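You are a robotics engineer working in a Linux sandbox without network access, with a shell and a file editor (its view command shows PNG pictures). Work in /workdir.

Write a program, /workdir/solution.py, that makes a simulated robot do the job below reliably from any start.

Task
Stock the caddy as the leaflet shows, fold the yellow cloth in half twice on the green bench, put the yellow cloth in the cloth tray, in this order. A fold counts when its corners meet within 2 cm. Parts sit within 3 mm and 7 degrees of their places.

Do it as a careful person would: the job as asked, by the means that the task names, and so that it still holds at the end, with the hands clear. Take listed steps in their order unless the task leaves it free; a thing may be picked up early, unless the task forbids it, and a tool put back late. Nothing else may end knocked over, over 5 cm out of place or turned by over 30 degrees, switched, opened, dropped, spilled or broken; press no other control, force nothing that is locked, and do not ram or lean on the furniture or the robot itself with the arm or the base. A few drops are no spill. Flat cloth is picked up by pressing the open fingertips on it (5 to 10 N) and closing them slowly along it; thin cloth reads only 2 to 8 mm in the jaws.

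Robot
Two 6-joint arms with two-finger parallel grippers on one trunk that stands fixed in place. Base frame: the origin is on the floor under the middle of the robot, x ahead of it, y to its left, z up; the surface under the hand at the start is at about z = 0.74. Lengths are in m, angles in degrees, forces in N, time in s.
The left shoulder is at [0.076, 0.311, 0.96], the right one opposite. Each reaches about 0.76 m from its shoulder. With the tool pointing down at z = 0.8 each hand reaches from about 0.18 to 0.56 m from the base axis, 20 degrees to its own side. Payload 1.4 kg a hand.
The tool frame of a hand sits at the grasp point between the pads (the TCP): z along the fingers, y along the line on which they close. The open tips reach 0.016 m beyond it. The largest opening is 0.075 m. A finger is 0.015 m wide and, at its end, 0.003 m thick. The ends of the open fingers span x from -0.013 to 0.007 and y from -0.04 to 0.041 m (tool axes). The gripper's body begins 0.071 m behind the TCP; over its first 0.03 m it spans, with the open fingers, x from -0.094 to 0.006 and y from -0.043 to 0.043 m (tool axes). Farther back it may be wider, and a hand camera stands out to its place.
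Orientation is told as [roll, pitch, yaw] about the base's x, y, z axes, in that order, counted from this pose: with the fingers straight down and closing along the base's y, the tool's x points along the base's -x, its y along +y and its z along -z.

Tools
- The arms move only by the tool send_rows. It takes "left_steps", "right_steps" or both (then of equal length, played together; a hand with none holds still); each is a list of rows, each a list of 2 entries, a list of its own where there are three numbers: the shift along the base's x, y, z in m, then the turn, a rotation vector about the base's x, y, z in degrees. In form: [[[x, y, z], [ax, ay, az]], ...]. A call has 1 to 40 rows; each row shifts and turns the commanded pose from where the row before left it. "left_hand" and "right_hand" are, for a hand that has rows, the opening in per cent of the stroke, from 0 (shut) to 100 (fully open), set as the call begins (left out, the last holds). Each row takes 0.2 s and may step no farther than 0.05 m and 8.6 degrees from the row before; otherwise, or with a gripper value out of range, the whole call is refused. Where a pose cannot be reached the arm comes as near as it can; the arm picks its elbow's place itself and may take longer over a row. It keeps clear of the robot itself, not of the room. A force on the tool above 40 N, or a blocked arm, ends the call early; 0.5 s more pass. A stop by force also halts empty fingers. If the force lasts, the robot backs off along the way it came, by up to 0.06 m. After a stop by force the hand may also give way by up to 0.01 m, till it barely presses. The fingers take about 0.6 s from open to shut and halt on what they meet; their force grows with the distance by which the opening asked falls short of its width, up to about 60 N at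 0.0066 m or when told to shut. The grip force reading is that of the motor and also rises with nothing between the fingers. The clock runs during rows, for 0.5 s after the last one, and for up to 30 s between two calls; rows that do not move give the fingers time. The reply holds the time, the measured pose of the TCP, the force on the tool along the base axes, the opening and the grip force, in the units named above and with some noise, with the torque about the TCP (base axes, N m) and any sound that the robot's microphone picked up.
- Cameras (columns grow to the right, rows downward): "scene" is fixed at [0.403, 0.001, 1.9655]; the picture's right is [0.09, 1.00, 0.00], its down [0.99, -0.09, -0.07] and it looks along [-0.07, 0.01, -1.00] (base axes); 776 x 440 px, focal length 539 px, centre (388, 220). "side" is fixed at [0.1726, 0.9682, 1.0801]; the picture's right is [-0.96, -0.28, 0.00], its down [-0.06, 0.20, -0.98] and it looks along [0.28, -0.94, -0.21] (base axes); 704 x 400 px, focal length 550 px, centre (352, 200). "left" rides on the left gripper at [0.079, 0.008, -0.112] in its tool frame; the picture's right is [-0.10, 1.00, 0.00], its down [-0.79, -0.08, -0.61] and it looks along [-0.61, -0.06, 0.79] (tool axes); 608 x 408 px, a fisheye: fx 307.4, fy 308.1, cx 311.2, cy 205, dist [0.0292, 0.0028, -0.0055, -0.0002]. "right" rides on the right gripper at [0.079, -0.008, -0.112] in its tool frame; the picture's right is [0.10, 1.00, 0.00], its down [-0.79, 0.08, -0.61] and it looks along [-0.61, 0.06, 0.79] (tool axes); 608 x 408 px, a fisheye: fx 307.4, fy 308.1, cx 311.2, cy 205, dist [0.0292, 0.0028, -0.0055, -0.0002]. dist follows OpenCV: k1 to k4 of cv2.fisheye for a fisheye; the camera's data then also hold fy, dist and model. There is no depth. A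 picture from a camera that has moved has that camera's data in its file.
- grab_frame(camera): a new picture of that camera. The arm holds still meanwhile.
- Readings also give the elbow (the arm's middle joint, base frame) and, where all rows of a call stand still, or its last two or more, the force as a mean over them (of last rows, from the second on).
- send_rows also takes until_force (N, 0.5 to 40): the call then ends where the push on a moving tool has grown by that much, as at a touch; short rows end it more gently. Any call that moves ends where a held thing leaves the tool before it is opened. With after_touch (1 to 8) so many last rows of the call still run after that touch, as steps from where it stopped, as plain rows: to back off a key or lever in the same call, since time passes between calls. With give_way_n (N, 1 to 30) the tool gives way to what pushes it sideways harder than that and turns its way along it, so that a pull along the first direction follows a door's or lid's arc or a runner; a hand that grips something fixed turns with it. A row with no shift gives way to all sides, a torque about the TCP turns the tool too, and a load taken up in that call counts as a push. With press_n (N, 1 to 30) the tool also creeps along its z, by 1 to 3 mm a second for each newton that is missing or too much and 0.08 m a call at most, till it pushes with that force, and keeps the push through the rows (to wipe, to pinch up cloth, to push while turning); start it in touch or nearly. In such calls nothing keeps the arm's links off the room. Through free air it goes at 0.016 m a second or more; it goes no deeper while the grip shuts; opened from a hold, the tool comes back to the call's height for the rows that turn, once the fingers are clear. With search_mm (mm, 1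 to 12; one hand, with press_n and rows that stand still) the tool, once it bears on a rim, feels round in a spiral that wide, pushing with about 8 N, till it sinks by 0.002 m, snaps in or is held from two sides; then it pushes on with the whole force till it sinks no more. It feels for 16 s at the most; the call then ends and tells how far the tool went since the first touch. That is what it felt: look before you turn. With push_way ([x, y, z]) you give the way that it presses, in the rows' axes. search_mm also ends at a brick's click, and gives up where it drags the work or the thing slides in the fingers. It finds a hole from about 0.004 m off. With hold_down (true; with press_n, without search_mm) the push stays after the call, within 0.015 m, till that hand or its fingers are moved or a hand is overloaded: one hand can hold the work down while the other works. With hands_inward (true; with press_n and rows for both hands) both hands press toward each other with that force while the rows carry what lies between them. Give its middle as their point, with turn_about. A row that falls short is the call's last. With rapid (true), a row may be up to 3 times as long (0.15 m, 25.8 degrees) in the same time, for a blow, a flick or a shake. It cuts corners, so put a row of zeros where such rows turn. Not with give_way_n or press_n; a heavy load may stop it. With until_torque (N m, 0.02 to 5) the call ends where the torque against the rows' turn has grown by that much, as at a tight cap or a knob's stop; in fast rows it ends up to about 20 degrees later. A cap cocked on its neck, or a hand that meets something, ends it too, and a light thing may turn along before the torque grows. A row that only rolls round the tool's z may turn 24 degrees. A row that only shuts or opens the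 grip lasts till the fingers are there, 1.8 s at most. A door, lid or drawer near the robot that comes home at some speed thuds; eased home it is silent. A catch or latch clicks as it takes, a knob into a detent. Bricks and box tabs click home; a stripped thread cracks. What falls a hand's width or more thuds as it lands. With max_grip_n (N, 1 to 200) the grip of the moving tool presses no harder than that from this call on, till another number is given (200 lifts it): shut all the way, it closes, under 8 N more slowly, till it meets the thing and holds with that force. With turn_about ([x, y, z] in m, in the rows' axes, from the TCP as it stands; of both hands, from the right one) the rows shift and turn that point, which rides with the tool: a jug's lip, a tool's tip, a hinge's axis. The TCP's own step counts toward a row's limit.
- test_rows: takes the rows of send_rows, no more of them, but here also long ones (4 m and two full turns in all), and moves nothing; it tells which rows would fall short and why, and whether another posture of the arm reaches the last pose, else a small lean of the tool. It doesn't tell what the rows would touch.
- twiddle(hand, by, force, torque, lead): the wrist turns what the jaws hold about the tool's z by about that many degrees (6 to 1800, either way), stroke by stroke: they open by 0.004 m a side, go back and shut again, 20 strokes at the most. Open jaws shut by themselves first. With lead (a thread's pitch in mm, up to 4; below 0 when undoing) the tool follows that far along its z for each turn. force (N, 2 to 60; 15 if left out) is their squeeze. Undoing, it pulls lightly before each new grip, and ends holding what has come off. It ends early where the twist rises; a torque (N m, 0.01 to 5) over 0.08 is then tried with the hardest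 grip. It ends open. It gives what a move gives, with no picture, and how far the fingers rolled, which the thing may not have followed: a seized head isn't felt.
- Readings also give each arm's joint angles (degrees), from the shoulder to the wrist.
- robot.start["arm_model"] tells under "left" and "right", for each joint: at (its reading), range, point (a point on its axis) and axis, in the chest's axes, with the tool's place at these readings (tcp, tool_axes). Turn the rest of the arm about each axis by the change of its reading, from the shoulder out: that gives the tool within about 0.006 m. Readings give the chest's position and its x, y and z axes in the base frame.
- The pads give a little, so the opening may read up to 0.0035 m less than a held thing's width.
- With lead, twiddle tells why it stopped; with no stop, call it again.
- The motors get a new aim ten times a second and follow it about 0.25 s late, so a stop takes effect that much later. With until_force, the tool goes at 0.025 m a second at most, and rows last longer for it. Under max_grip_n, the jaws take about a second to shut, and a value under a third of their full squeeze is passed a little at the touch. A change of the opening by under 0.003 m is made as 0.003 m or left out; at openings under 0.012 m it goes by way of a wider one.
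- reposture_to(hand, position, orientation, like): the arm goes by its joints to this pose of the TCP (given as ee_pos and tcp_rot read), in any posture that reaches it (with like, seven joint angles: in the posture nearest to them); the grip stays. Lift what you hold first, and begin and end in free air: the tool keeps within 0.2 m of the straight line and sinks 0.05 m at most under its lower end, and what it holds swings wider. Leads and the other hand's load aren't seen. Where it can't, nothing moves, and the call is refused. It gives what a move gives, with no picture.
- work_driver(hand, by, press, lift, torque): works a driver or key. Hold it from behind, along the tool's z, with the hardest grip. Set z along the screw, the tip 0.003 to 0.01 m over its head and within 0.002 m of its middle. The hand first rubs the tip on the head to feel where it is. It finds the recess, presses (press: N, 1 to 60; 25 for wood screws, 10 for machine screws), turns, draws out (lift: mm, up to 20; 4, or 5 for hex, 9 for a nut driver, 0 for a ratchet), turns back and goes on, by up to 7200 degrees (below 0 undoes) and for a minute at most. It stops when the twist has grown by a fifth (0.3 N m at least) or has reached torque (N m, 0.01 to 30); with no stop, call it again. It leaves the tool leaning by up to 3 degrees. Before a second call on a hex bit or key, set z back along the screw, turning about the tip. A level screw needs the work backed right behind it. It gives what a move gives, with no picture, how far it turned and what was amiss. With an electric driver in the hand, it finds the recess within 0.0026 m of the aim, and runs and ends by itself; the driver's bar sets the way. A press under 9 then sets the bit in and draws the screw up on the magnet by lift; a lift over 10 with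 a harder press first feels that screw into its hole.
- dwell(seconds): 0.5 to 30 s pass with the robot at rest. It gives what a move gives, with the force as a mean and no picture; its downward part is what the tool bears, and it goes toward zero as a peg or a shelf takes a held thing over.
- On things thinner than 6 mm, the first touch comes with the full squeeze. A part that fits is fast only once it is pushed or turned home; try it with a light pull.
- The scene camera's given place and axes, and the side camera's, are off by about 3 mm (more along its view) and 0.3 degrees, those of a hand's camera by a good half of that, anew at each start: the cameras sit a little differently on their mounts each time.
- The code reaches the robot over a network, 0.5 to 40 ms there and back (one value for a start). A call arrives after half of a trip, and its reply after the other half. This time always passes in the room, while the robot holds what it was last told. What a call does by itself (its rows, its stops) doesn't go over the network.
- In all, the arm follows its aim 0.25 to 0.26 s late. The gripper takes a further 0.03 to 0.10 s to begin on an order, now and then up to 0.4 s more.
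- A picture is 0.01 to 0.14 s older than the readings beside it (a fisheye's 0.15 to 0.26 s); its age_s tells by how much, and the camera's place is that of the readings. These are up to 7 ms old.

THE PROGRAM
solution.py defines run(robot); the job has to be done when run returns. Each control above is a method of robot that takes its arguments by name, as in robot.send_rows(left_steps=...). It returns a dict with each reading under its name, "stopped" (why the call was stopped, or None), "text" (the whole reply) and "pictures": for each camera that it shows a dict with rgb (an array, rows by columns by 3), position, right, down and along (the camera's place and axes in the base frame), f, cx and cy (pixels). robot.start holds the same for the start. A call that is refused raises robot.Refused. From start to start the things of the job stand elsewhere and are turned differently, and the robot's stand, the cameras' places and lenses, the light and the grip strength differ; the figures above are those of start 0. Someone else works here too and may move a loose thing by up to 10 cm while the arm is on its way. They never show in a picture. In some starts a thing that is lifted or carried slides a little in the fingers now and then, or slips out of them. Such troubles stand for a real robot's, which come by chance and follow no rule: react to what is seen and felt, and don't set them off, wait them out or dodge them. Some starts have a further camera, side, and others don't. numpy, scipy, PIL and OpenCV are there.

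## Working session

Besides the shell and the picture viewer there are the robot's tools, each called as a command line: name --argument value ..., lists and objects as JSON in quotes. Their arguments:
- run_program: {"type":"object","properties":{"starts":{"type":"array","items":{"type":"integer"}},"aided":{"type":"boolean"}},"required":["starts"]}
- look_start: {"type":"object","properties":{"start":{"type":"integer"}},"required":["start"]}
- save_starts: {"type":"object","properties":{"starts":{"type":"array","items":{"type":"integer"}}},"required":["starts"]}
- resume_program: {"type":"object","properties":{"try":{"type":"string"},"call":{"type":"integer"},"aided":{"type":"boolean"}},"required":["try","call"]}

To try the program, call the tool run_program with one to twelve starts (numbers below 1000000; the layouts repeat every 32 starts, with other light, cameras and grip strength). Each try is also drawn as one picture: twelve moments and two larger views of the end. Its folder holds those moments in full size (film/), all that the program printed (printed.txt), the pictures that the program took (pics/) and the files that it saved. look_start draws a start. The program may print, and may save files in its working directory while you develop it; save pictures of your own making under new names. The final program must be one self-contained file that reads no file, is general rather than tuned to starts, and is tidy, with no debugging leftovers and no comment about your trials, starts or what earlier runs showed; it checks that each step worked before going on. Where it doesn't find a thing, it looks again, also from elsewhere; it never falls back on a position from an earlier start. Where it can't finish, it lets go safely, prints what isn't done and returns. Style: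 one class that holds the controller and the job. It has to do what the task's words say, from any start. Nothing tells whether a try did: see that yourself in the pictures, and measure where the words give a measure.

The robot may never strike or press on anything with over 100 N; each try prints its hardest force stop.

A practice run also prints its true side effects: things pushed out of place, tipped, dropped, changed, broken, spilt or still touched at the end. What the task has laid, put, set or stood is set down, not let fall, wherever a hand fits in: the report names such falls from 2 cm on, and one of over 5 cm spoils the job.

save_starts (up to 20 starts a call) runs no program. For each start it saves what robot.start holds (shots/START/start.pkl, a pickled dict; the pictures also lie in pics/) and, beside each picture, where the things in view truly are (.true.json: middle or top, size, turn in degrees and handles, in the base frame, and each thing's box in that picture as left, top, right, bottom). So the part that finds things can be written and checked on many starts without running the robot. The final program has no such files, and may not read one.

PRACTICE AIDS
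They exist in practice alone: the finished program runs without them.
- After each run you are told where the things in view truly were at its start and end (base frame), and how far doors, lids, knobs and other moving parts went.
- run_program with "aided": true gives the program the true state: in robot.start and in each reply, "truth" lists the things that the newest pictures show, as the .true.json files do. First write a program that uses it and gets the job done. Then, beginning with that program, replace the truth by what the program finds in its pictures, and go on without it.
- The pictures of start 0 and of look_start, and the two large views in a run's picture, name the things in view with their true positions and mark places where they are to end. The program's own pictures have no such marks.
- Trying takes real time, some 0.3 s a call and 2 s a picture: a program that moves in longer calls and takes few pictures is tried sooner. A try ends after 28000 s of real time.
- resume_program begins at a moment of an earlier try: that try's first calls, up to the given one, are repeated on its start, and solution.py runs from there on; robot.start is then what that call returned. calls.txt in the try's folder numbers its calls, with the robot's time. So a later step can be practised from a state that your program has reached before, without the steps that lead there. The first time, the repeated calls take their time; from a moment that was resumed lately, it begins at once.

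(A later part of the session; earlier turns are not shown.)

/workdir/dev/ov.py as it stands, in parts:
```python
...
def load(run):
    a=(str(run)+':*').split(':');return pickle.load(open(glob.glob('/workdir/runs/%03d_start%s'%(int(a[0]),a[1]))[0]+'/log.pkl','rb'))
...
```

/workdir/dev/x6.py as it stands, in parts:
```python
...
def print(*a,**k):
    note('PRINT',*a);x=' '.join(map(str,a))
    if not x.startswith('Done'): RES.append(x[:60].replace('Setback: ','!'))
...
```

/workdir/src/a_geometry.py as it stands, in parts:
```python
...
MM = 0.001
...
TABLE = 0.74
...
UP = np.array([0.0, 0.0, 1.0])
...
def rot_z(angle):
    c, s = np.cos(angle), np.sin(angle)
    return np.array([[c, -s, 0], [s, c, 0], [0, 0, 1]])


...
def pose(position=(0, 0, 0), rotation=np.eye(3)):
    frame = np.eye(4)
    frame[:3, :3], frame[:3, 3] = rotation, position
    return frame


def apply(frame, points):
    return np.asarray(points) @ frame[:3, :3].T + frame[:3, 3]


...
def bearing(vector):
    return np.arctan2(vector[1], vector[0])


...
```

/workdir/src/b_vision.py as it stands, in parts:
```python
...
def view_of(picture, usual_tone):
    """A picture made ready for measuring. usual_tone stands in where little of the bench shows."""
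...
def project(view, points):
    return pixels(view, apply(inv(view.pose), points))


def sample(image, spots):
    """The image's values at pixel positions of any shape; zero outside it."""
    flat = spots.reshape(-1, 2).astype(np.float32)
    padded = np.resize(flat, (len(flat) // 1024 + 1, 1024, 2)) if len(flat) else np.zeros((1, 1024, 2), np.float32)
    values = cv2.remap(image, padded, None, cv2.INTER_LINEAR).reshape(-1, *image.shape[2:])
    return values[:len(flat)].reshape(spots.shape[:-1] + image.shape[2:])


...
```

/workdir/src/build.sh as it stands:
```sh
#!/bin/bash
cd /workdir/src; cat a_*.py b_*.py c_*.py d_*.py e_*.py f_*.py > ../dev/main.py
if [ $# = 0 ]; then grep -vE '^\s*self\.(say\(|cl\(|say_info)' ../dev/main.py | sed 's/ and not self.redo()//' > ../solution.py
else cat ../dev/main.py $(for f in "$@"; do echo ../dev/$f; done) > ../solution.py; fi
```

View /workdir/dev/m3.png

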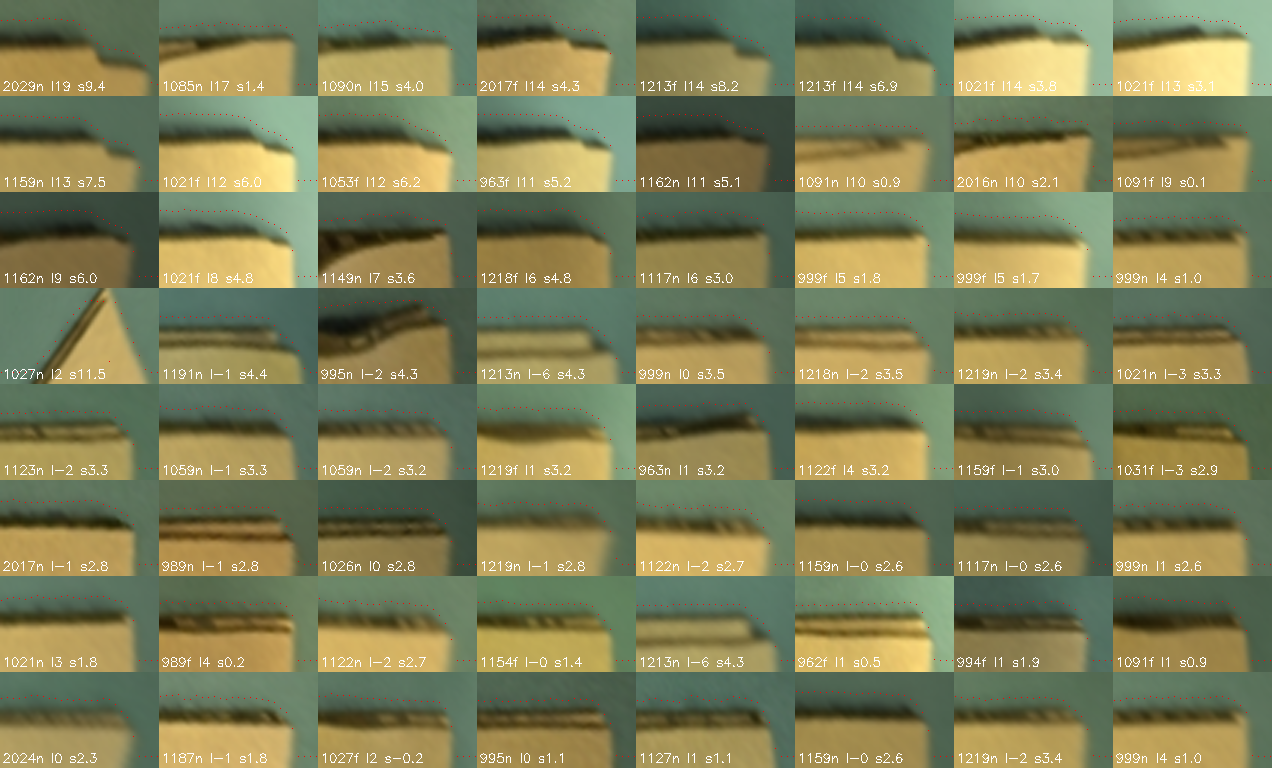

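```bash
cd /workdir/src; head -12 a_geometry.py; tail -5 b_vision.py; cat >> b_vision.py <<'E'


def hem(view, frame):
    """Measures, in mm, the open edge of the doubled cloth, which runs from the jaws along a frame's x with its y outward.

    Gives how far the edge reaches, how wide its layers gape, and the step that a short top layer leaves at the corner.
    """
    def straight_part(edge, first, last):
        return np.polyval(np.polyfit(np.arange(first, last), edge[first:last], 1), np.arange(len(edge)))

    def spots(outward):
        along = np.broadcast_to(np.arange(175)[:, None], outward.shape)
        return project(view, apply(frame, np.dstack([along, outward, 0 * along]) * MM))

    yellowness = view.tones[..., 0] - view.tones[..., 1]
    roughly = (sample(yellowness, spots(np.tile(np.arange(-45, 45), (175, 1)))) > 0.35).sum(1) - 45
    strip = spots(straight_part(roughly, 65, 100)[:, None] + np.arange(15, -39, -1))
    image, inside = sample(view.image, strip), sample(yellowness, strip[:, 19:24]).mean(1)
    reach = 80 + np.argmax(inside[80:] < np.median(inside[70:95]) / 2)
    unlike_bench = np.maximum.accumulate(norm(image[:, 6:30] - np.median(image[:, 1:6], axis=1, keepdims=True), axis=2), axis=1)
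    edge = 6 + np.clip(1.5 - unlike_bench / 0.25, 0, 1).sum(1)
    light = cv2.GaussianBlur(sample(view.tones, strip)[..., 2], (0, 0), 1)
    gapes = np.where(light[:, 4:] - light[:, :-4] > 0.2, np.arange(2, 52) - edge[:, None], 0).max(1)
    return Bag(reach=reach, gape=np.sort(gapes[18:reach - 8])[-8],
               step=(edge - straight_part(edge, reach - 45, reach - 17))[reach - 9:reach - 5].mean())
E
cd ..; src/build.sh; cd dev; cat > it6.py <<'E'
import pickle,numpy as np,cv2
exec(open('../solution.py').read())
D=sum([pickle.load(open('/tmp/pin%d.pkl'%i,'rb')) for i in range(4)],[]);D=[x for x in D if x['name']!='56:2027' and float(x['gap'])<7.8]
R=[]
for x in D:
    view=view_of(x['p'],x['tone']);view.pose=x['eye'];u=x['u'];o=x['tip']*(1,1,0)+(TABLE+.002)*UP;F=x['F']
    fr=pose(o,rot_z(bearing(u)));s=''
    if F is not None:
        m2=F+[[0,0],[1,-6],[1,-6],[0,0]];s='y%3.0f%3.0f sp%.0f T%s'%(*((F[1]+F[2]-F[0]-F[3])/2),max(norm(a-b) for a in m2 for b in m2),x['T'])
    a,b=hem(view,fr@np.diag([-1,1,1,1])),hem(view,fr)
    why='s'*int(max(a.step,b.step)>2.7)+'g'*int(max(a.gape,b.gape)>21)+'a'*int(not -14<b.reach-a.reach<9)+'l'*int(a.reach+b.reach>266)
    R.append((why,'%-7s lag%3.0f%3.0f r%4d%4d st%4.1f%4.1f gp%3.0f%3.0f %s %s'%(x['name'],x['lag'],x['lag2'],a.reach,b.reach,a.step,b.step,a.gape,b.gape,why,s),max(x['lag'],x['lag2']),s))
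for w,l,g,s in sorted(R,key=lambda r:(r[0]!='',-r[2])):
    if w or s or g>3: print(l)
print(len(R),sum(r[0]!='' for r in R))
E
OMP_NUM_THREADS=1 python it6.py
```

```text
"""Stock the caddy, fold the yellow cloth in half twice and lay it in the cloth tray.

The things are found by their colours and located by fitting their edges in the pictures.
One Kalman filter holds their places together with the errors of the arms and cameras, so
every picture also calibrates the arm that took it. Lengths are in m and angles in radians,
except in the tables of shapes, which are in mm.
"""
import contextlib
import itertools
import re
from types import SimpleNamespace as Bag


def corners_of(patch):
    """The corners of the box round a patch of cloth, anticlockwise from the near right one."""
    box = np.c_[cv2.boxPoints(cv2.minAreaRect(patch.rim[:, :2].astype(np.float32))), [TABLE] * 4]
    return box[np.argsort([wrap(bearing(corner - box.mean(0))) for corner in box])]
55:1117 lag  6  2 r 121 124 st 2.6-1.1 gp 10 12  y  2 -2 sp22 T
54:999  lag  4  5 r 124 121 st 0.6 0.7 gp 10 10  
55:1122 lag -2  4 r 126 127 st 0.3 1.7 gp 11 16  
54:989  lag  1  4 r 123 120 st-1.2 0.2 gp  9 10  
56:2020 lag -1  3 r 124 122 st-0.6-0.8 gp 10 11  y  5 -3 sp20 T20
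55:1122 lag -1  2 r 128 125 st 1.0 0.9 gp 10 13  y  6 -4 sp22 T
54:999  lag  1  2 r 127 121 st 1.7-1.1 gp 11 15  y  0  6 sp14 T
54:1026 lag -1  2 r 125 122 st 0.3 1.6 gp  9 13  y  3  2 sp16 T
54:994  lag  1  2 r 123 125 st 0.0 1.2 gp 10 11  y  4  1 sp18 T
55:1127 lag  1 -3 r 108 105 st 0.4-0.2 gp 11 11  y  5  2 sp14 T
57:1219 lag -2  1 r 130 124 st 0.5 1.4 gp  9 12  y  3  0 sp10 T8
57:1187 lag  1 -0 r 124 125 st-0.1 0.1 gp 10 12  y  4 -2 sp15 T12
55:1123 lag -2  1 r 130 125 st 0.8 1.2 gp 10 11  y  5 -4 sp19 T
57:1245 lag -2  1 r 128 123 st-0.2-0.8 gp 11 11  y -1 30 sp27 T21
54:967  lag -1  1 r 125 120 st-0.0-0.2 gp 11 10  y  0  7 sp7 T
54:962  lag  1 -1 r 124 120 st 0.7 0.4 gp 10 11  y  3 -1 sp13 T
55:1090 lag  0 -0 r 127 122 st-0.2 0.5 gp 13 14  y  4  1 sp16 T
56:2021 lag  0 -0 r 127 127 st-0.1 0.1 gp 10 11  y  4  0 sp12 T9
56:2028 lag  0 -1 r 130 125 st 1.9-0.9 gp  9 11  y -1  8 sp12 T11
57:1191 lag -1 -0 r 128 122 st 0.3 0.8 gp 10 11  y  1  3 sp10 T10
55:1059 lag -2 -0 r 127 124 st 1.0-0.4 gp 11 15  y  5 -3 sp19 T
55:1058 lag -1 -0 r 127 121 st 0.1 0.5 gp 14 15  y  4  1 sp11 T
57:1155 lag -1 -0 r 126 122 st 0.3 0.3 gp 11 11  y  7 -1 sp14 T10
56:2022 lag -1 -0 r 131 127 st 0.8-1.1 gp 10 11  y  2  1 sp10 T10
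56:2026 lag -1 -2 r 112 109 st 1.2-1.7 gp 10 11  y  1  3 sp5 T18
56:2029 lag 19  3 r 107 126 st 2.3-0.1 gp 34 15 ga y  7 -4 sp26 T25
55:1085 lag 17  1 r 124 119 st 1.4-0.6 gp 34 10 g y  5 16 sp25 T
55:1090 lag 15 -0 r 120 121 st 3.9-0.8 gp 27 15 sg 
56:2017 lag -1 14 r 112 138 st 1.7 4.7 gp 10 15 sa y 43-10 sp72 T57
57:1213 lag  1 14 r 107 134 st-0.6 7.5 gp 22 12 sga 
57:1213 lag -6 14 r 120 113 st 0.1 4.7 gp 14 12 s y -2  6 sp17 T16
54:1021 lag  2 14 r 105 134 st 0.3 3.6 gp 38 13 sga 
54:1021 lag -1 13 r 122 134 st 0.0 2.7 gp 15 15 sa 
57:1159 lag 13  0 r 118 122 st 4.5-0.1 gp 10 17 s 
54:1021 lag -3 12 r 124 114 st 0.9 5.3 gp 11 14 s y  2  2 sp16 T
54:1053 lag -2 12 r 121 130 st-0.1 5.1 gp 13 11 sa 
54:963  lag  1 11 r 125 124 st 0.9 4.5 gp 36 26 sg y  1  0 sp22 T
57:1162 lag 11  1 r 125 123 st 5.4 0.8 gp 10 14 s 
55:1091 lag 10  9 r 136 132 st 0.4 0.0 gp 19 14 l y  2 -1 sp23 T
56:2016 lag 10 -0 r 122 123 st 2.6 0.1 gp 37 15 g y  9 -6 sp26 T19
57:1162 lag  9 -0 r 125 124 st 5.6-0.5 gp 38 16 sg y 30 23 sp72 T20
54:1021 lag  3  8 r 123 114 st 1.9 3.1 gp 10 13 s 
55:1149 lag  7  1 r 118 122 st 3.4 0.0 gp 36 12 sg y  6 -3 sp18 T
57:1218 lag -1  6 r 127 126 st-0.1 2.8 gp 11 10 s y  7  4 sp20 T22
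54:999  lag  0  5 r 142 138 st 0.3 0.5 gp 10 14 l 
55:1058 lag  4  1 r 122 121 st-0.7-0.5 gp 23 18 g 
54:1026 lag  0  4 r 141 139 st 0.4 0.5 gp 14 10 l 
56:2024 lag  0  4 r 139 134 st-0.1 0.1 gp 12 11 l y  4 14 sp13 T14
54:1027 lag  2  4 r  94 152 st 5.4-0.5 gp 16 16 sa 
54:989  lag -1  4 r 141 135 st 0.4 0.3 gp 11 15 l 
57:1154 lag  3 -1 r 120 124 st 2.3 0.0 gp 22 15 g y 18  5 sp35 T17
57:1181 lag  3  2 r 138 142 st-0.4 0.7 gp 28 11 gl y  4 -3 sp15 T11
54:1031 lag  2 -3 r 124 105 st 1.9-0.1 gp 10 17 a y  0 -3 sp14 T
57:1219 lag -1  2 r 143 142 st 1.2 1.2 gp 10 12 l 
54:1027 lag -0  2 r 141 107 st 0.6 0.3 gp 19 12 a y-21-12 sp32 T
54:994  lag  0  1 r 142 141 st-0.2-0.3 gp 12 12 l 
55:1059 lag -1  1 r 108 123 st 0.9 0.4 gp 21 16 a 
54:995  lag -2  0 r 130 120 st 3.7 0.1 gp 17 15 s y  2  3 sp19 T
57:1159 lag -0 -1 r 113 123 st 0.7 1.2 gp 11 12 a y 12-10 sp24 T23
56:2025 lag -1 -0 r 110 122 st-0.7-0.8 gp 10 10 a y  9 -5 sp18 T18
56:2030 lag -1 -0 r 112 124 st 0.5-0.1 gp  9 12 a y 13 -7 sp22 T28
55:1095 lag -1 -2 r 109 120 st-1.1-0.5 gp 22 12 ga y  8  2 sp16 T
54:967  lag -2 -2 r 125 105 st-0.5-2.4 gp 10 13 a 
85 38
```

```bash
cd /workdir/src; cat build.sh; cat e_cloth.py; sed -n 1,110p c_core.py
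```

```text
#!/bin/bash
cd /workdir/src; cat a_*.py b_*.py c_*.py d_*.py e_*.py f_*.py > ../dev/main.py
if [ $# = 0 ]; then grep -vE '^\s*self\.(say\(|cl\(|say_info)' ../dev/main.py | sed 's/ and not self.redo()//' > ../solution.py
else cat ../dev/main.py $(for f in "$@"; do echo ../dev/$f; done) > ../solution.py; fi

    # ---- seeing the cloth
    # Its corners are numbered anticlockwise, and edge k runs from corner k to the next. Edge 0 is the newest fold;
    # of the flat cloth, the edge on the right. The cloth's frame lies in its middle, with its x along edge 0.

    def corners(self, errors=None):
        return self.cloth + (self.errors if errors is None else errors)[self.slot["cloth"]].reshape(4, 3)

    def place_cloth(self, corners, doubt):
        """Starts afresh on corners that are about here."""
        slot, self.cloth = self.slot["cloth"], corners
        self.errors[slot] = self.doubt[slot] = self.doubt[:, slot] = 0
        self.doubt[slot, slot] = np.diag([doubt ** 2, doubt ** 2, 0] * 4)

    @staticmethod
    def edge_frame(corners, edge, corner):
        """A frame at one of an edge's corners, with its x pointing off the cloth."""
        return pose(corners[corner], rot_z(bearing(corners[(edge + 1) % 4] - corners[edge]) - np.pi / 2))

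    def cloth_frame(self, corners):
        """The cloth's frame, whose y is the line of the next fold, and half of its spans."""
        right, left = corners[:2].mean(0), corners[2:].mean(0)
        across = unit((left - right) * (1, 1, 0) if self.folds != 1 else np.cross(UP, corners[2] - corners[3]))
        half = np.array([norm(corners[2] - corners[3]), (left - right) @ across]) / 2
        return pose(np.r_[(left - half[1] * across)[:2], TABLE], rot_z(bearing(across) - np.pi / 2)), half

    def cloth_outline(self):
        """The points of the cloth's outline that are in clear view in the newest picture, and their normals."""
        mask_out(self.view, [apply(frame, lattice(*np.c_[-kind.half, kind.half], (0, kind.height))) for kind, frame in self.bodies("tray")])
        patch = cloth_patch(self.view)
        return np.zeros((2, 0, 3)) if patch is None else (patch.rim[patch.free], patch.normals[patch.free])

    def sight_cloth(self):
        """Learns from the cloth's outline near its corners in the newest picture. Gives the (corner, edge) pairs seen."""
        def offsets(errors, rays):
            eye = self.eye(camera, errors)
            rays = rays @ eye[:3, :3].T
            points = eye[:3, 3] + rays * (level - eye[2, 3]) / rays[..., 2:]
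            return apply(inv(self.edge_frame(self.corners(errors), edge, corner)), points)

        camera, seen, (points, normals) = self.view.camera, set(), self.cloth_outline()
        rays = apply(inv(self.view.pose), points)
        for span, corner, way in itertools.product(((0.045, 0.09), (0.006, 0.045)), range(4), (1, -1)):
            edge = (corner - (way < 0)) % 4
            frame, thickness = self.edge_frame(self.corners(), edge, corner), self.cloth[corner, 2] - self.ground
            beyond, _, above = apply(inv(frame), self.view.pose[:3, 3])
            level = self.ground + (thickness if beyond < 0 else 0.5 * MM)
            out, along, _ = offsets(self.errors, rays).T
            piece = np.flatnonzero((normals @ frame[:3, 0] > 0.85) & (way * along > span[0]) & (way * along < span[1]) & (abs(out) < 0.07))
            if len(piece) < 6:
                continue
            piece = piece[abs(out[piece] - np.sort(out[piece])[len(piece) // 2]) < 4 * MM]
            ray = rays[piece].mean(0)
            noise = 0.3 * thickness * (1 + abs(beyond) / above) + 0.04 * abs(along[piece].mean()) + 0.5 * norm(ray) / self.view.focal[0]
            if len(piece) >= 6 and self.learn(lambda errors: offsets(errors, ray)[0], noise, camera, "cloth"):
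                seen.add((corner, edge))
        self.say("SIGHT", camera, len(seen), *(self.corners()[:, :2] * 1000))
        return seen

    def survey_cloth(self):
        for _ in range(3):
            self.look_from_above()
            patch = cloth_patch(self.view)
            if patch is not None:
                options = [np.roll(corners_of(patch), k, 0) for k in range(4)]
                corners = min(options, key=lambda option: abs(wrap(bearing(option[1] - option[0]) - self.cloth_yaw)))
                self.place_cloth(corners + np.outer(self.ground - TABLE + MM * np.array(CORNER_HEIGHTS[self.folds]), UP), 0.02)
                self.sight_cloth()
                return self.corners()
        raise RuntimeError("the cloth is nowhere to be seen")

    # ---- planning the cloth's moves

    def bench_cost(self):
        """A function that tells how badly the cloth would lie on a rectangle, given by its frame and half its spans."""
        floor, things = room_map(self.overview, "bench", "yellow"), cKDTree(self.obstacles()[:, :2])

        def cost(frame, half):
            points = apply(frame, lattice(*np.linspace(-half, half, 11).T, [0]))
            room = min(floor(points).min() + 0.015, things.query(points[:, :2])[0].min())
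            return (max(0.02 - room, 0) / 0.008) ** 2

        return cost

    @staticmethod
    def between(start, end, share):
        return pose(start[:3, 3] + share * (end - start)[:3, 3], blend(start, end, share)[:3, :3])

    @staticmethod
    def fingertips(place, heading, tilt, roll=0.0):
        """The tool's pose with the tips of its leaning fingers at a place."""
        return pose(place, leaning(heading, tilt) @ rot_z(-roll)) @ pose(-TIP)

    @staticmethod
    def course_strain(hand, tools, obstacles, opening=0.04, every=1):
        """The strain of a way near the bench: the mean of some of its poses, and more if any of them is near a tall thing.

        To press on the bench, an arm must be neither stretched nor close to the body.
        """
        strain = 0
        for tool in tools[::every]:
            spare = body_margin(hand, tool) - 0.012, inverse(hand, tool)[2] - JOINT_LOW[2]
            if min(spare) <= 0 or strain == np.inf:
                return np.inf
            strain += strain_of(hand, shifted(tool, 8 * MM * UP), opening, obstacles) + (0.01 / spare[0]) ** 2 + (14 * DEG / spare[1]) ** 2
        tall = obstacles[obstacles[:, 2] > TABLE + 0.05][::2]
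        passed = np.concatenate([apply(inv(tool), tall) for tool in tools])
        room = hand_distance(passed[norm(passed + 0.09 * UP, axis=1) < 0.17], opening).min(initial=1)
        return strain / len(tools[::every]) + (12 * MM / max(room - 4 * MM, 1e-5)) ** 2

    def fold_grasp(self, hand, tilt, half_width):
        """A tool's pose in the fold's frame: at one end of the fold, leaning in along it, and closing across it."""
        inset, aside = PINCHES[self.folds].inset[HANDS.index(hand)], RIDGE.aside * (hand == "left" and self.folds == 1)
        return self.fingertips((aside, SIDE[hand] * (half_width - inset), 0), -SIDE[hand] * np.pi / 2, tilt)

    @staticmethod
    def laying(end):
        """A fold's poses from hanging to lying at end, with the cloth trailing along its x.

        The hanging edge is first swept along the bench, which draws all layers taut.
        """
        heights = np.r_[HANGING, 0.147, 0.135, np.linspace(0.122, LYING, 7)]
        trails = np.interp(heights, (LYING, 0.122, 0.147), (0, 0.11, 0.19))
        return [end @ pose((trail, 0, height), rot_y(-45 * DEG * (1 - 2 * height))) for trail, height in zip(trails, heights)]

    def plan_fold(self, fold, half, cost, obstacles):
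        """The easiest way to pinch the cloth along the fold and lay it down near by."""
        ends, best = [], Bag(strain=np.inf)
        for back, aside in itertools.product(np.arange(0, 0.19, 0.02), np.arange(-0.04, 0.05, 0.02)):
            end = fold @ pose((-back, aside, 0))
            lying = end @ pose((SHEET / 4, 0, 0))
            ends.append((cost(lying, np.array([SHEET / 4 + 0.01, half[1]])) + (norm(lying[:2, 3] - WORK_PLACE) / 0.08) ** 2, end))
        pinching = {hand: {tilt * DEG: k / 4 + self.course_strain(hand, [fold @ self.fold_grasp(hand, tilt * DEG, half[1])], obstacles)
                           for k, tilt in enumerate(PINCHES[self.folds].tilts)} for hand in HANDS}
        least = sum(min(strains.values()) for strains in pinching.values())
        for strain, end in sorted(ends, key=lambda option: option[0])[:16]:
            if strain + least >= best.strain:
                break
            tilts, laying = {}, self.laying(end)
            for hand in HANDS:
                ways = {tilt: [frame @ self.fold_grasp(hand, tilt, half[1]) for frame in laying] for tilt in pinching[hand]}
                strains = {tilt: first + self.course_strain(hand, ways[tilt] + [ways[tilt][-1] @ WITHDRAWN], obstacles, 0.02, 9)
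                           for tilt, first in pinching[hand].items() if first < np.inf}
                tilts[hand] = min(strains, key=strains.get)
                strain += strains[tilts[hand]]
            if strain < best.strain:
                best = Bag(strain=strain, tilts=tilts, end=end, laying=laying)
        best.strain += cost(fold, half)
        return best

    def plan_slide(self, start, half, cost, obstacles):
        """The best way to slide the cloth, under two pressing hands, to where it is easy to fold."""
        ends, best = [], Bag(strain=np.inf)
        for x, y, yaw in itertools.product(np.arange(-0.06, 0.07, 0.02), np.arange(-0.1, 0.11, 0.02), (-20, -10, 0, 10, 20)):
            end = pose((*(WORK_PLACE + (x, y)), TABLE), rot_z(yaw * DEG))
            effort = norm(difference(start, end) / (0.2, 0.2, 1, 1, 1, 1.5)) ** 2 + 0.2 * cost(self.between(start, end, 0.6), half)
            ends.append((effort + cost(end, half) + (np.hypot(x, y) / 0.08) ** 2 + (yaw / 20) ** 2, effort, end))
        spots, spread = SMOOTHING if self.rumpled else SLIDING[self.folds]
        spots = np.array(spots) * (-1 if self.folds and start[1, 0] > 0.3 else 1, 1, 1)
        for _, strain, end in sorted(ends, key=lambda option: option[0])[:20]:
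            strain += self.plan_fold(end, half, cost, obstacles).strain
            if strain >= best.strain:
                continue
            shares, options = np.linspace(0, 1, 9), {hand: [] for hand in HANDS}
            for hand, spot in zip(HANDS, spots):
                places = [apply(self.between(start, end, share), spot * (1 + spread * share)) for share in shares]
                headings = np.array([bearing(place - SHOULDER[hand]) for place in places])
                rolls = difference(start, end)[5] * shares - headings
                for tilt, offset in itertools.product((10, 20, 30, 38), (0, -35, 35)):
                    tools = [self.fingertips(place, heading, tilt * DEG, roll - rolls[[0, -1]].mean() + offset * DEG)
                             for place, heading, roll in zip(places, headings, rolls)]
                    options[hand].append((self.course_strain(hand, tools, obstacles, 0, 4), tools))
                options[hand] = sorted(options[hand], key=lambda option: option[0])[:4]
            for (first, left), (second, right) in itertools.product(*options.values()):
                total = strain + 0.3 * (first + second)
                if total < best.strain:
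                    total += (0.03 / max(min(map(hands_apart, left[::2], right[::2])) - 0.015, 1e-4)) ** 2
                if total < best.strain:
                    best = Bag(strain=total, tools={"left": left, "right": right}, opening=0, end=end)
        return best

    # ---- handling the cloth

    def rise(self, hands, height=0.06):
        self.move({hand: shifted(self.frame(hand), height * UP) for hand in hands}, pace=0.02)

    def carry(self, tools, **options):
        """Moves the hands together through lists of poses."""
        self.follow({hand: [inverse(hand, tool) for tool in tools[hand]] for hand in tools}, **options)

    def close_in(self, goals):
        """Brings the hands down near to their goals, a function of the cloth's place, which they refine by looking."""
        def above(height):
            return {hand: shifted(tool, height * UP) for hand, tool in goals().items()}

        self.travel(above(0.1))
        for height in (0.05, 0.015):
            for hand in goals():
                self.look(hand)
                self.sight_cloth()
            self.move(above(height), pace=0.02)
        for hand in goals():
            self.look(hand)
            self.sight_cloth()

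    def press(self, goals, push):
        """Lowers the fingertips onto the cloth, and only then bears down on it."""
        self.carry({hand: [shifted(tool, 4 * MM * UP), tool, tool] for hand, tool in goals.items()}, pace=0.008, push=push, settle=2)

    def slide_cloth(self, slide):
        push = dict.fromkeys(slide.tools, -6 * UP)
        self.grip(dict.fromkeys(slide.tools, slide.opening))
        for hand, tools in slide.tools.items():
            self.travel({hand: shifted(tools[0], 0.04 * UP)})
        self.press({hand: tools[0] for hand, tools in slide.tools.items()}, push)
        self.carry({hand: tools[1:] for hand, tools in slide.tools.items()}, pace=0.012, push=push, pushing=True)
        self.rise(slide.tools)

    def set_tips(self, heights, **options):
        """Takes the fingertips straight up or down to these heights above the bench."""
        self.move({hand: shifted(self.frame(hand), (TABLE + height - apply(self.frame(hand), TIP)[2]) * UP)
                   for hand, height in zip(HANDS, heights)}, settle=2, **options)

    def draw_up(self, goals):
        """Presses both hands on the cloth, pulls it taut, draws it up between the fingers and eases off. Gives their poses."""
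        pinch = PINCHES[self.folds]
        self.grip(dict.fromkeys(HANDS, pinch.opening))
        self.close_in(goals)
        tools, down = goals(), dict.fromkeys(HANDS, -pinch.push * UP)
        self.press(tools, down)
        frame, half = self.cloth_frame(self.corners())
        slack = 0 if self.folds else max(SHEET / 2 - half[1], 0)
        tools = {hand: shifted(tools[hand], SIDE[hand] * slack * frame[:3, 1]) for hand in HANDS}
        self.move(tools, push={hand: down[hand] + SIDE[hand] * 3.5 * frame[:3, 1] for hand in HANDS}, pace=0.006)
        self.cl("touch")
        for hand in HANDS:
            self.learn(lambda errors: apply(self.frame(hand, errors), TIP)[2] - TABLE - (1.1 + 1.5 * self.folds) * MM, MM, hand)
        self.grip(dict(zip(HANDS, pinch.drawn)), force=GENTLE_GRIP, rows=12, fumbling=True)
        self.cl("tent")
        self.set_tips(pinch.eased, fumbling=True)
        self.cl("eased")
        return tools

    def raise_ridge(self, tools):
        """Pinches the doubled cloth at its closed edge, lifts both layers into a ridge, and sets the left hand astride that.

        Pinched flat at the open edge, only the top layer would follow the fingers.
        """
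        self.grip({"left": RIDGE.opening, "right": 0}, force=GENTLE_GRIP, rows=5, fumbling=True)
        self.grip({"right": 0}, fumbling=True)
< truncated lines 256-382 >
...its diagonal, to leave room for a finger."""
        return TOW.arm + 0.032 + TRAY.half[0] / np.cos(np.pi / 4 - abs(askew))

    @staticmethod
    def shearing(askew):
        return ((askew - TOW.askew) / (12 * DEG)) ** 2

    @staticmethod
    def scooping(opening, depth):
        """The place of the fingertips in a fold's frame, with one of them this far in on top of the cloth."""
        return pose((depth, 0, 0.006), rot_y(-SCOOP_ROLL)) @ pose((-opening / 2, 0, 0))

    def plan_towing(self, middle, obstacles):
        """The easiest way to take the fold at the back of the frame middle, and to tow the cloth straight into the tray."""
        tray, best = self.frame("tray"), Bag(strain=np.inf)
        hold, way = middle @ pose((-TOW.arm, 0, 0)), (tray - middle)[:3, 3] * (1, 1, 0)
        skew, askew = wrap(bearing(-way) - bearing(middle[:, 0])), wrap(bearing(way) - bearing(tray[:, 0]) + np.pi / 4, np.pi / 2)
        if norm(way) < self.run_up(askew) - 0.012 or abs(skew) > 12 * DEG:
            return best
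        start = apply(hold, (TOW.depth, 0, 0))
        end = middle[:3, 3] + way + (TOW.arm - TOW.depth + TOW.past) * unit(way) + TOW.left * np.cross(UP, unit(way))
        length = norm(end - start)
        gone = np.r_[0.005, 0.015, np.linspace(0.03, length - 0.03, 8), length - 0.012, length]
        heights = np.interp(gone, (0, 0.03, length - 0.03, length - 0.012, length), (0.01, TOW.height, TOW.height, 0.03, 0.014))
        for heading, tilt in itertools.product((np.pi / 2, -np.pi / 2), (0, 12, 24, 36)):
            grasp = pose(-9 * MM * np.cos(tilt * DEG) * heading_vector(heading)) @ self.fingertips((0, 0, 0), heading, tilt * DEG)
            first = self.course_strain("right", [hold @ self.scooping(0.04, TOW.depth) @ grasp], obstacles)
            for k, roll in enumerate((30 * DEG, 15 * DEG)):
                strain = first + (tilt / 35) ** 2 + k
                if strain < best.strain:
                    tools = [pose(start + far * unit(end - start) + height * UP, hold[:3, :3] @ rot_z(skew * min(far / 0.06, 1))
                                  @ rot_y(-np.interp(far, (0, 0.03), (SCOOP_ROLL, roll)))) @ grasp for far, height in zip(gone, heights)]
                    strain += self.course_strain("right", tools, obstacles, 0.02, -3)
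                if strain < best.strain:
                    best = Bag(strain=strain, grasp=grasp, tools=tools, yaw=bearing(-way))
                    self.say_info = (round(skew / DEG), round(askew / DEG), round(norm(way) * 1000), round(heading), tilt, round(roll / DEG))
        best.strain += (skew / (4 * DEG)) ** 2 + self.shearing(askew)
        return best

    def plan_launch(self, start, cost, obstacles):
        """The best way to slide the folded cloth, under the open right hand, to where it can be towed from."""
        tray, half, best = self.frame("tray"), np.full(2, SHEET / 4), Bag(strain=np.inf)
        for quarter, askew in itertools.product(range(4), (0, -10, 10, -20, 20, -28, 28)):
            end = pose(np.r_[tray[:2, 3], TABLE], rot_z(bearing(tray[:, 0]) + (90 * quarter + askew + 45) * DEG))
            end = end @ pose((self.run_up(askew * DEG), 0, 0))
            frames = [self.between(start, end, share) for share in np.linspace(0, 1, 9)]
            strain = norm(difference(start, end) / (0.2, 0.2, 1, 1, 1, 1.5)) ** 2 + self.shearing(askew * DEG)
            costs = [cost(frame @ pose(rotation=rot_z(np.pi / 4)), half) for frame in frames[2::2]]
            strain += max(costs[:-1]) / 2 + costs[-1]
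            if strain < best.strain:
                strain += self.plan_towing(end, obstacles).strain - self.shearing(askew * DEG)
            for heading, tilt in itertools.product(range(0, 360, 30), (5, 16, 27, 38)):
                if strain < best.strain:
                    tools = [frame @ self.fingertips(6 * MM * UP, heading * DEG, tilt * DEG) for frame in frames]
                    total = strain + 0.3 * self.course_strain("right", tools, obstacles, SLIDING_OPENING, 2) + (tilt / 40) ** 2
                    if total < best.strain:
                        best = Bag(strain=total, tools={"right": tools}, opening=SLIDING_OPENING, end=end)
        return best

    def line_up(self):
        """Slides the folded cloth to where it can be towed into the tray, and gives the plan for that."""
        for attempt in range(4):
            self.survey_cloth()
            self.cl("LAUNCH" if attempt else "FOLD2")
            middle, obstacles = self.tow_hold() @ pose((TOW.arm, 0, 0)), self.obstacles()
            plan = self.plan_towing(middle, obstacles)
            self.say("HERE %.1f" % plan.strain, middle[:2, 3] * 1000, round(bearing(middle[:, 0]) / DEG))
            if plan.strain < 6 + 2 * attempt or attempt == 3:
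                break
            slide = self.plan_launch(middle, self.bench_cost(), obstacles)
            if slide.strain >= plan.strain - 1:
                break
            self.say("SLIDE %.1f" % slide.strain, slide.end[:2, 3] * 1000, round(bearing(slide.end[:, 0]) / DEG))
            self.slide_cloth(slide)
            self.cloth_yaw += bearing(slide.end[:, 0]) - bearing(middle[:, 0])
        if plan.strain == np.inf:
            raise RuntimeError("there is no way to the tray")
        self.say("PLAN3 %.1f" % plan.strain, self.say_info)
        return plan

    def scoop(self, grasp):
        """Grips the first fold: one finger stays on top of the cloth while the other slides in against the fold."""
        for depth in TOW.depth + np.array([0, 0.007, 0.014]):
            openings = np.linspace(depth + 0.016, 0.012, 5)
            self.grip({"right": openings[0]})
            self.close_in(lambda: {"right": self.tow_hold() @ self.scooping(openings[0], depth) @ grasp})
            tools = [self.tow_hold() @ self.scooping(opening, depth) @ grasp for opening in openings]
            self.press({"right": tools[0]}, {"right": -4 * UP})
            self.cl("touch", "right")
            push = {"right": 4 * (0.5 * self.tow_hold()[:3, 0] - UP)}
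            for tool, opening in zip(tools[1:], openings[1:]):
                self.carry({"right": [tool]}, push=push, pushing=True, fumbling=True, max_grip_n=15, right_hand=100 * opening / STROKE)
            self.grip({"right": 0}, force=15, rows=4, fumbling=True)
            self.grip({"right": 0}, fumbling=True)
            self.say("PINCH %.1f" % (self.arms["right"].gap * 1000))
            self.cl("pinched", "right")
            if self.arms["right"].gap > 1.2 * MM:
                return
            self.grip({"right": 0.03})
            self.rise(["right"], 0.04)
        raise RuntimeError("the fingers do not get hold of the folded cloth")

    def tow(self):
        """Tows the folded cloth straight over the tray's rim, which keeps its layers together."""
        plan, tray = self.line_up(), self.frame("tray")
        self.scoop(plan.grasp)
        if "tray" not in self.look("scene") and self.find("tray", 0.14) and norm((self.frame("tray") - tray)[:2, 3]) > 0.015:
            raise RuntimeError("the tray has been moved")
        self.carry({"right": plan.tools}, pace=0.012)
        self.grip({"right": 0.03}, rows=3)
        self.cl("open")
        self.move({"right": self.frame("right") @ WITHDRAWN}, pace=0.015)
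        self.rise(["right"], 0.05)
        self.ground, self.cloth_yaw = TABLE + 4 * MM, plan.yaw

    def stow_cloth(self):
        if self.folds < 2:
            raise RuntimeError("it is not folded")
        if "tray" not in self.things:
            self.search_for("tray")
        for _ in range(3):
            self.attempt(self.tow)
            inside = abs(apply(inv(self.frame("tray")), self.survey_cloth())[:, :2]) - TRAY.half
            self.cl("TRAY")
            self.say("INSIDE", inside.max() * 1000)
            if inside.mean(0).max() < 0:
                break
        if inside.max() > 0.015:
            raise RuntimeError("it is not wholly inside")


# ---------------------------------------------------------------- the job

# The usual sizes and standard deviations of an arm's errors: joint offsets, play, sag for each m of lever,
# what wanders with the posture, and the twist of the camera on its mount.
ARM_ERRORS = np.array([[0, -1.55, 1.3, 0, 0, 0], [0.2, 0.1, 0.1, 0.1, 0.15, 0.2], [0, 3, -3.3, 5.5, 3, 0], [0] * 6, [0] * 6]) * DEG
ARM_DOUBT = np.array([[0.4 * DEG] * 6, [0.15 * DEG] * 5 + [0.4 * DEG], [0.01 * DEG] + [1.2 * DEG] * 2 + [3 * DEG] * 3,
                      [0.2 * DEG] * 6, [1.5 * MM] * 3 + [0.2 * DEG] * 3])
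# The large offsets come in sets that turn the hand but hardly move its fingertips.
HAND_TURNS = np.array([[0, 2.0, -2.2, 2.8, 0, 0], [-0.7, 0, 0, 0, 1.7, 0], [-0.3, 0, 0, 0, 0, 2.5]]) * DEG
SCENE_DOUBT = np.array([3 * MM, 3 * MM, 6 * MM] + [0.3 * DEG] * 3)
HAND_WEIGHT_AT = np.array([-0.035, 0.0, -0.1])
TIP = np.array([0.006, 0.0, FINGER_TIP])
STILL = [[0.0] * 3] * 2
# The headings at which an arm may rest, the right one clear of the wall, and the part of the bench to be kept in view.
PARKING = {"left": (80, 100, 120), "right": (-52,)}
WORK_AREA = lattice(np.arange(0.24, 0.66, 0.02), np.arange(-0.4, 0.55, 0.02), [TABLE])

SOCKET_PLAY = 1.35 * MM
# Grasps as (the fingers' tilt against the item's axis in degrees, how far the TCP stays off that axis in mm).
UPRIGHT_GRASPS = [(tilt, 0) for tilt in (10, 0, 16, 22, 28, 32, 36, 38, 40, 42, 44, 48, 54)]
LYING_GRASPS = [(tilt, back) for back in (2, 6, 10, 14) for tilt in (58, 64, -50, -56, 90, -90)]
# The way of an item's low edge into its socket, as (mm short of the wall, mm above the rim, share of the lean left).
ENTRY = ((4.5, 18, 1), (4.5, 6, 1), (4, -2, 1), (-3, -4.5, 1), (-4, -7, 0.85), (-3.5, -10, 0.4), (-1.5, -13, 0))

SHEET = 0.296
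SIDE = {"left": 1, "right": -1}
WORK_PLACE = np.array([0.42, -0.04])
# By the number of folds made: how high the cloth's corners stand, in mm.
CORNER_HEIGHTS = ((2, 2, 2, 2), (10, 10, 4, 4), (14, 14, 9, 9))
# Where in the cloth's frame the hands press to slide it, and by which share they move apart on the way.
SLIDING = (((-0.1, 0.11, 0), (-0.1, -0.11, 0)), 0.03), (((-0.105, 0.03, 0), (0.105, -0.025, 0)), 0.03)
SMOOTHING = ((-0.095, 0.04, 0), (0.095, 0.04, 0)), 0.32
# The pinch for each fold, with pairs for the left and the right hand: how far in from the edge and at which tilts the
# fingers press, how hard, to which opening they draw the cloth up, to which height they then ease off, the least and
# the most that the jaws read with all layers smoothly between them, by how much the hands stretch the fold, and how
# far they open to undo the pinch.
PINCHES = (Bag(inset=(0.014, 0.014), tilts=(15, 22, 30, 38), push=10, opening=0.046, drawn=(0.016, 0.016),
               eased=(0.005, 0.005), least=(0.8 * MM, 0.8 * MM), most=(8.5 * MM, 8.5 * MM), stretch=0.008, spread=0.05),
           Bag(inset=(0.015, 0.024), tilts=(35,), push=12, opening=0.046, drawn=(0.024, 0.025),
               eased=(0.018, 0.006), least=(3.05 * MM, 1.5 * MM), most=(7.8 * MM, 7 * MM), stretch=0.003, spread=0.066))
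# The opening of the hand that slides the folded cloth, and a squeeze that lets cloth glide.
SLIDING_OPENING, GENTLE_GRIP = 0.06, 5
# The doubled cloth's ridge: the heights to which the right hand first draws it and then lets it settle; how far beyond
# the midline the left hand presses, how wide open it goes astride the ridge, where it is meanwhile from the place of its
# press, and how much deeper it then holds it; and how much of the open edge an even ridge takes up, at least and at most.
RIDGE = Bag(heights=(0.057, 0.036), aside=3 * MM, opening=0.054, astride=((-0.005, -0.005, 0.016), (-0.011, -0.005, 0.016)),
            deeper=0.012, intake=(0.043, 0.069))
HANGING, LYING, WITHDRAWN = 0.16, 0.008, pose(-0.04 * UP)
# Towing: from the folded corner to the cloth's middle and to the finger on top; the height of the tow; how far past
# the tray's middle and to the left it ends, as the cloth lags and swings; the angle to the tray's diagonal at which
# the layers shift least as they cross the rim.
TOW = Bag(arm=0.105, depth=0.034, height=0.05, past=0.011, left=0.007, askew=-12 * DEG)
SCOOP_ROLL = 8 * DEG


class Job:
    """Moves the arms, keeps track of the things, and does the steps of the job.

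    A step that goes wrong raises RuntimeError; the loop round it looks again and tries anew.
    """

    def __init__(self, robot):
        self.robot = robot
        sizes = {"scene": 6, **dict.fromkeys(HANDS, ARM_DOUBT.size), **dict.fromkeys(KINDS, 6), "cloth": 12}
        ends = np.cumsum(list(sizes.values()))
        self.slot = {name: slice(end - size, end) for (name, size), end in zip(sizes.items(), ends)}
        self.errors = np.zeros(ends[-1])
        self.doubt = np.diag(np.r_[SCENE_DOUBT, ARM_DOUBT.ravel(), ARM_DOUBT.ravel(), np.zeros(6 * len(KINDS) + 12)] ** 2)
        pictures = robot.start["pictures"]
        self.scene_pose = camera_pose(pictures["scene"])
        self.tone = dict.fromkeys(("scene", *HANDS), np.array([-0.2, -0.18, 4.6], np.float32))
        self.arms, self.things, self.leaflet, self.view, self.overview = {}, {}, None, None, None
        self.setbacks, self.bad_grasps = dict.fromkeys(ITEMS, 0), []
        self.cloth, self.cloth_yaw, self.ground = None, 0.0, TABLE
        self.folds, self.bad_pinches, self.rumpled = 0, 0, False
        for hand in HANDS:
            tool = read_tool(robot.start, hand)
            q = inverse(hand, tool)
            self.arms[hand] = Bag(q=q, aim=tool, way=np.zeros(6), slack=np.zeros(6), opening=STROKE,
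                                  mount=inv(tool) @ camera_pose(pictures[hand]), parked=self.parking(hand, pictures["scene"]))
            self.errors[self.slot[hand]] = ARM_ERRORS.ravel()
            self.doubt[self.slot[hand], self.slot[hand]][:6, :6] += HAND_TURNS.T @ HAND_TURNS
            self.note_joints(hand, q)

    # ---- where things are

    def link_error(self, hand, errors, slack, lever):
        offset, play, sag, wander, _ = errors[self.slot[hand]].reshape(5, 6)
        return offset - play * slack + sag * lever + wander

    def joints(self, hand, errors=None):
        """The true joint angles of an arm."""
        arm = self.arms[hand]
        return arm.q + self.link_error(hand, self.errors if errors is None else errors, arm.slack, arm.lever)

    def frame(self, name, errors=None):
        """The true pose of a hand's tool or of a thing; None is the base."""
        errors = self.errors if errors is None else errors
        if name is None:
            return np.eye(4)
        if name in HANDS:
            return forward(name, self.joints(name, errors))
        thing = self.things[name]
        return self.frame(thing.parent, errors) @ thing.local @ nudge(errors[self.slot[name]])

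    def eye(self, camera, errors=None):
        errors = self.errors if errors is None else errors
        mounted = self.scene_pose if camera == "scene" else self.frame(camera, errors) @ self.arms[camera].mount
```

```bash
cd /workdir/src; grep -n "def hem" -A60 b_vision.py; cat ../dev/it6.py; cat ../dev/pl0.py | head -40
```

```text
318:def hem(view, frame):
319-    """Measures, in mm, the open edge of the doubled cloth, which runs from the jaws along a frame's x with its y outward.
320-
321-    Gives how far the edge reaches, how wide its layers gape, and the step that a short top layer leaves at the corner.
322-    """
323-    def straight_part(edge, first, last):
324-        return np.polyval(np.polyfit(np.arange(first, last), edge[first:last], 1), np.arange(len(edge)))
325-
326-    def spots(outward):
327-        along = np.broadcast_to(np.arange(175)[:, None], outward.shape)
328-        return project(view, apply(frame, np.dstack([along, outward, 0 * along]) * MM))
329-
330-    yellowness = view.tones[..., 0] - view.tones[..., 1]
331-    roughly = (sample(yellowness, spots(np.tile(np.arange(-45, 45), (175, 1)))) > 0.35).sum(1) - 45
332-    strip = spots(straight_part(roughly, 65, 100)[:, None] + np.arange(15, -39, -1))
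333-    image, inside = sample(view.image, strip), sample(yellowness, strip[:, 19:24]).mean(1)
334-    reach = 80 + np.argmax(inside[80:] < np.median(inside[70:95]) / 2)
335-    unlike_bench = np.maximum.accumulate(norm(image[:, 6:30] - np.median(image[:, 1:6], axis=1, keepdims=True), axis=2), axis=1)
336-    edge = 6 + np.clip(1.5 - unlike_bench / 0.25, 0, 1).sum(1)
337-    light = cv2.GaussianBlur(sample(view.tones, strip)[..., 2], (0, 0), 1)
338-    gapes = np.where(light[:, 4:] - light[:, :-4] > 0.2, np.arange(2, 52) - edge[:, None], 0).max(1)
339-    return Bag(reach=reach, gape=np.sort(gapes[18:reach - 8])[-8],
340-               step=(edge - straight_part(edge, reach - 45, reach - 17))[reach - 9:reach - 5].mean())
import pickle,numpy as np,cv2
exec(open('../solution.py').read())
D=sum([pickle.load(open('/tmp/pin%d.pkl'%i,'rb')) for i in range(4)],[]);D=[x for x in D if x['name']!='56:2027' and float(x['gap'])<7.8]
R=[]
for x in D:
    view=view_of(x['p'],x['tone']);view.pose=x['eye'];u=x['u'];o=x['tip']*(1,1,0)+(TABLE+.002)*UP;F=x['F']
    fr=pose(o,rot_z(bearing(u)));s=''
    if F is not None:
        m2=F+[[0,0],[1,-6],[1,-6],[0,0]];s='y%3.0f%3.0f sp%.0f T%s'%(*((F[1]+F[2]-F[0]-F[3])/2),max(norm(a-b) for a in m2 for b in m2),x['T'])
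    a,b=hem(view,fr@np.diag([-1,1,1,1])),hem(view,fr)
    why='s'*int(max(a.step,b.step)>2.7)+'g'*int(max(a.gape,b.gape)>21)+'a'*int(not -14<b.reach-a.reach<9)+'l'*int(a.reach+b.reach>266)
    R.append((why,'%-7s lag%3.0f%3.0f r%4d%4d st%4.1f%4.1f gp%3.0f%3.0f %s %s'%(x['name'],x['lag'],x['lag2'],a.reach,b.reach,a.step,b.step,a.gape,b.gape,why,s),max(x['lag'],x['lag2']),s))
for w,l,g,s in sorted(R,key=lambda r:(r[0]!='',-r[2])):
    if w or s or g>3: print(l)
print(len(R),sum(r[0]!='' for r in R))
import sys,glob,json,pickle,numpy as np,cv2,time
import fake
from fake import *
r=Fake(3018%32 if len(sys.argv)<2 else int(sys.argv[1]))
j=Job(r);j.look_from_above()
def put(n,x,y,yaw,parent=None): j.enter(n,parent,pose((x,y,TABLE),rot_z(yaw*DEG)),np.eye(6)*1e-8)
print(list(KINDS),{n:j.frame(n)[:3,3].round(3) for n in j.things})
put('caddy',.67,.238,75)
for n in ITEMS: j.enter(n,'caddy',j.socket(n),np.eye(6)*1e-8)
n='inspection torch';print(j.socket(n)[:3,3],ITEMS[n].holds,ITEMS[n].height)
put(n,.411,.421,0)
ob=j.obstacles(n)
```

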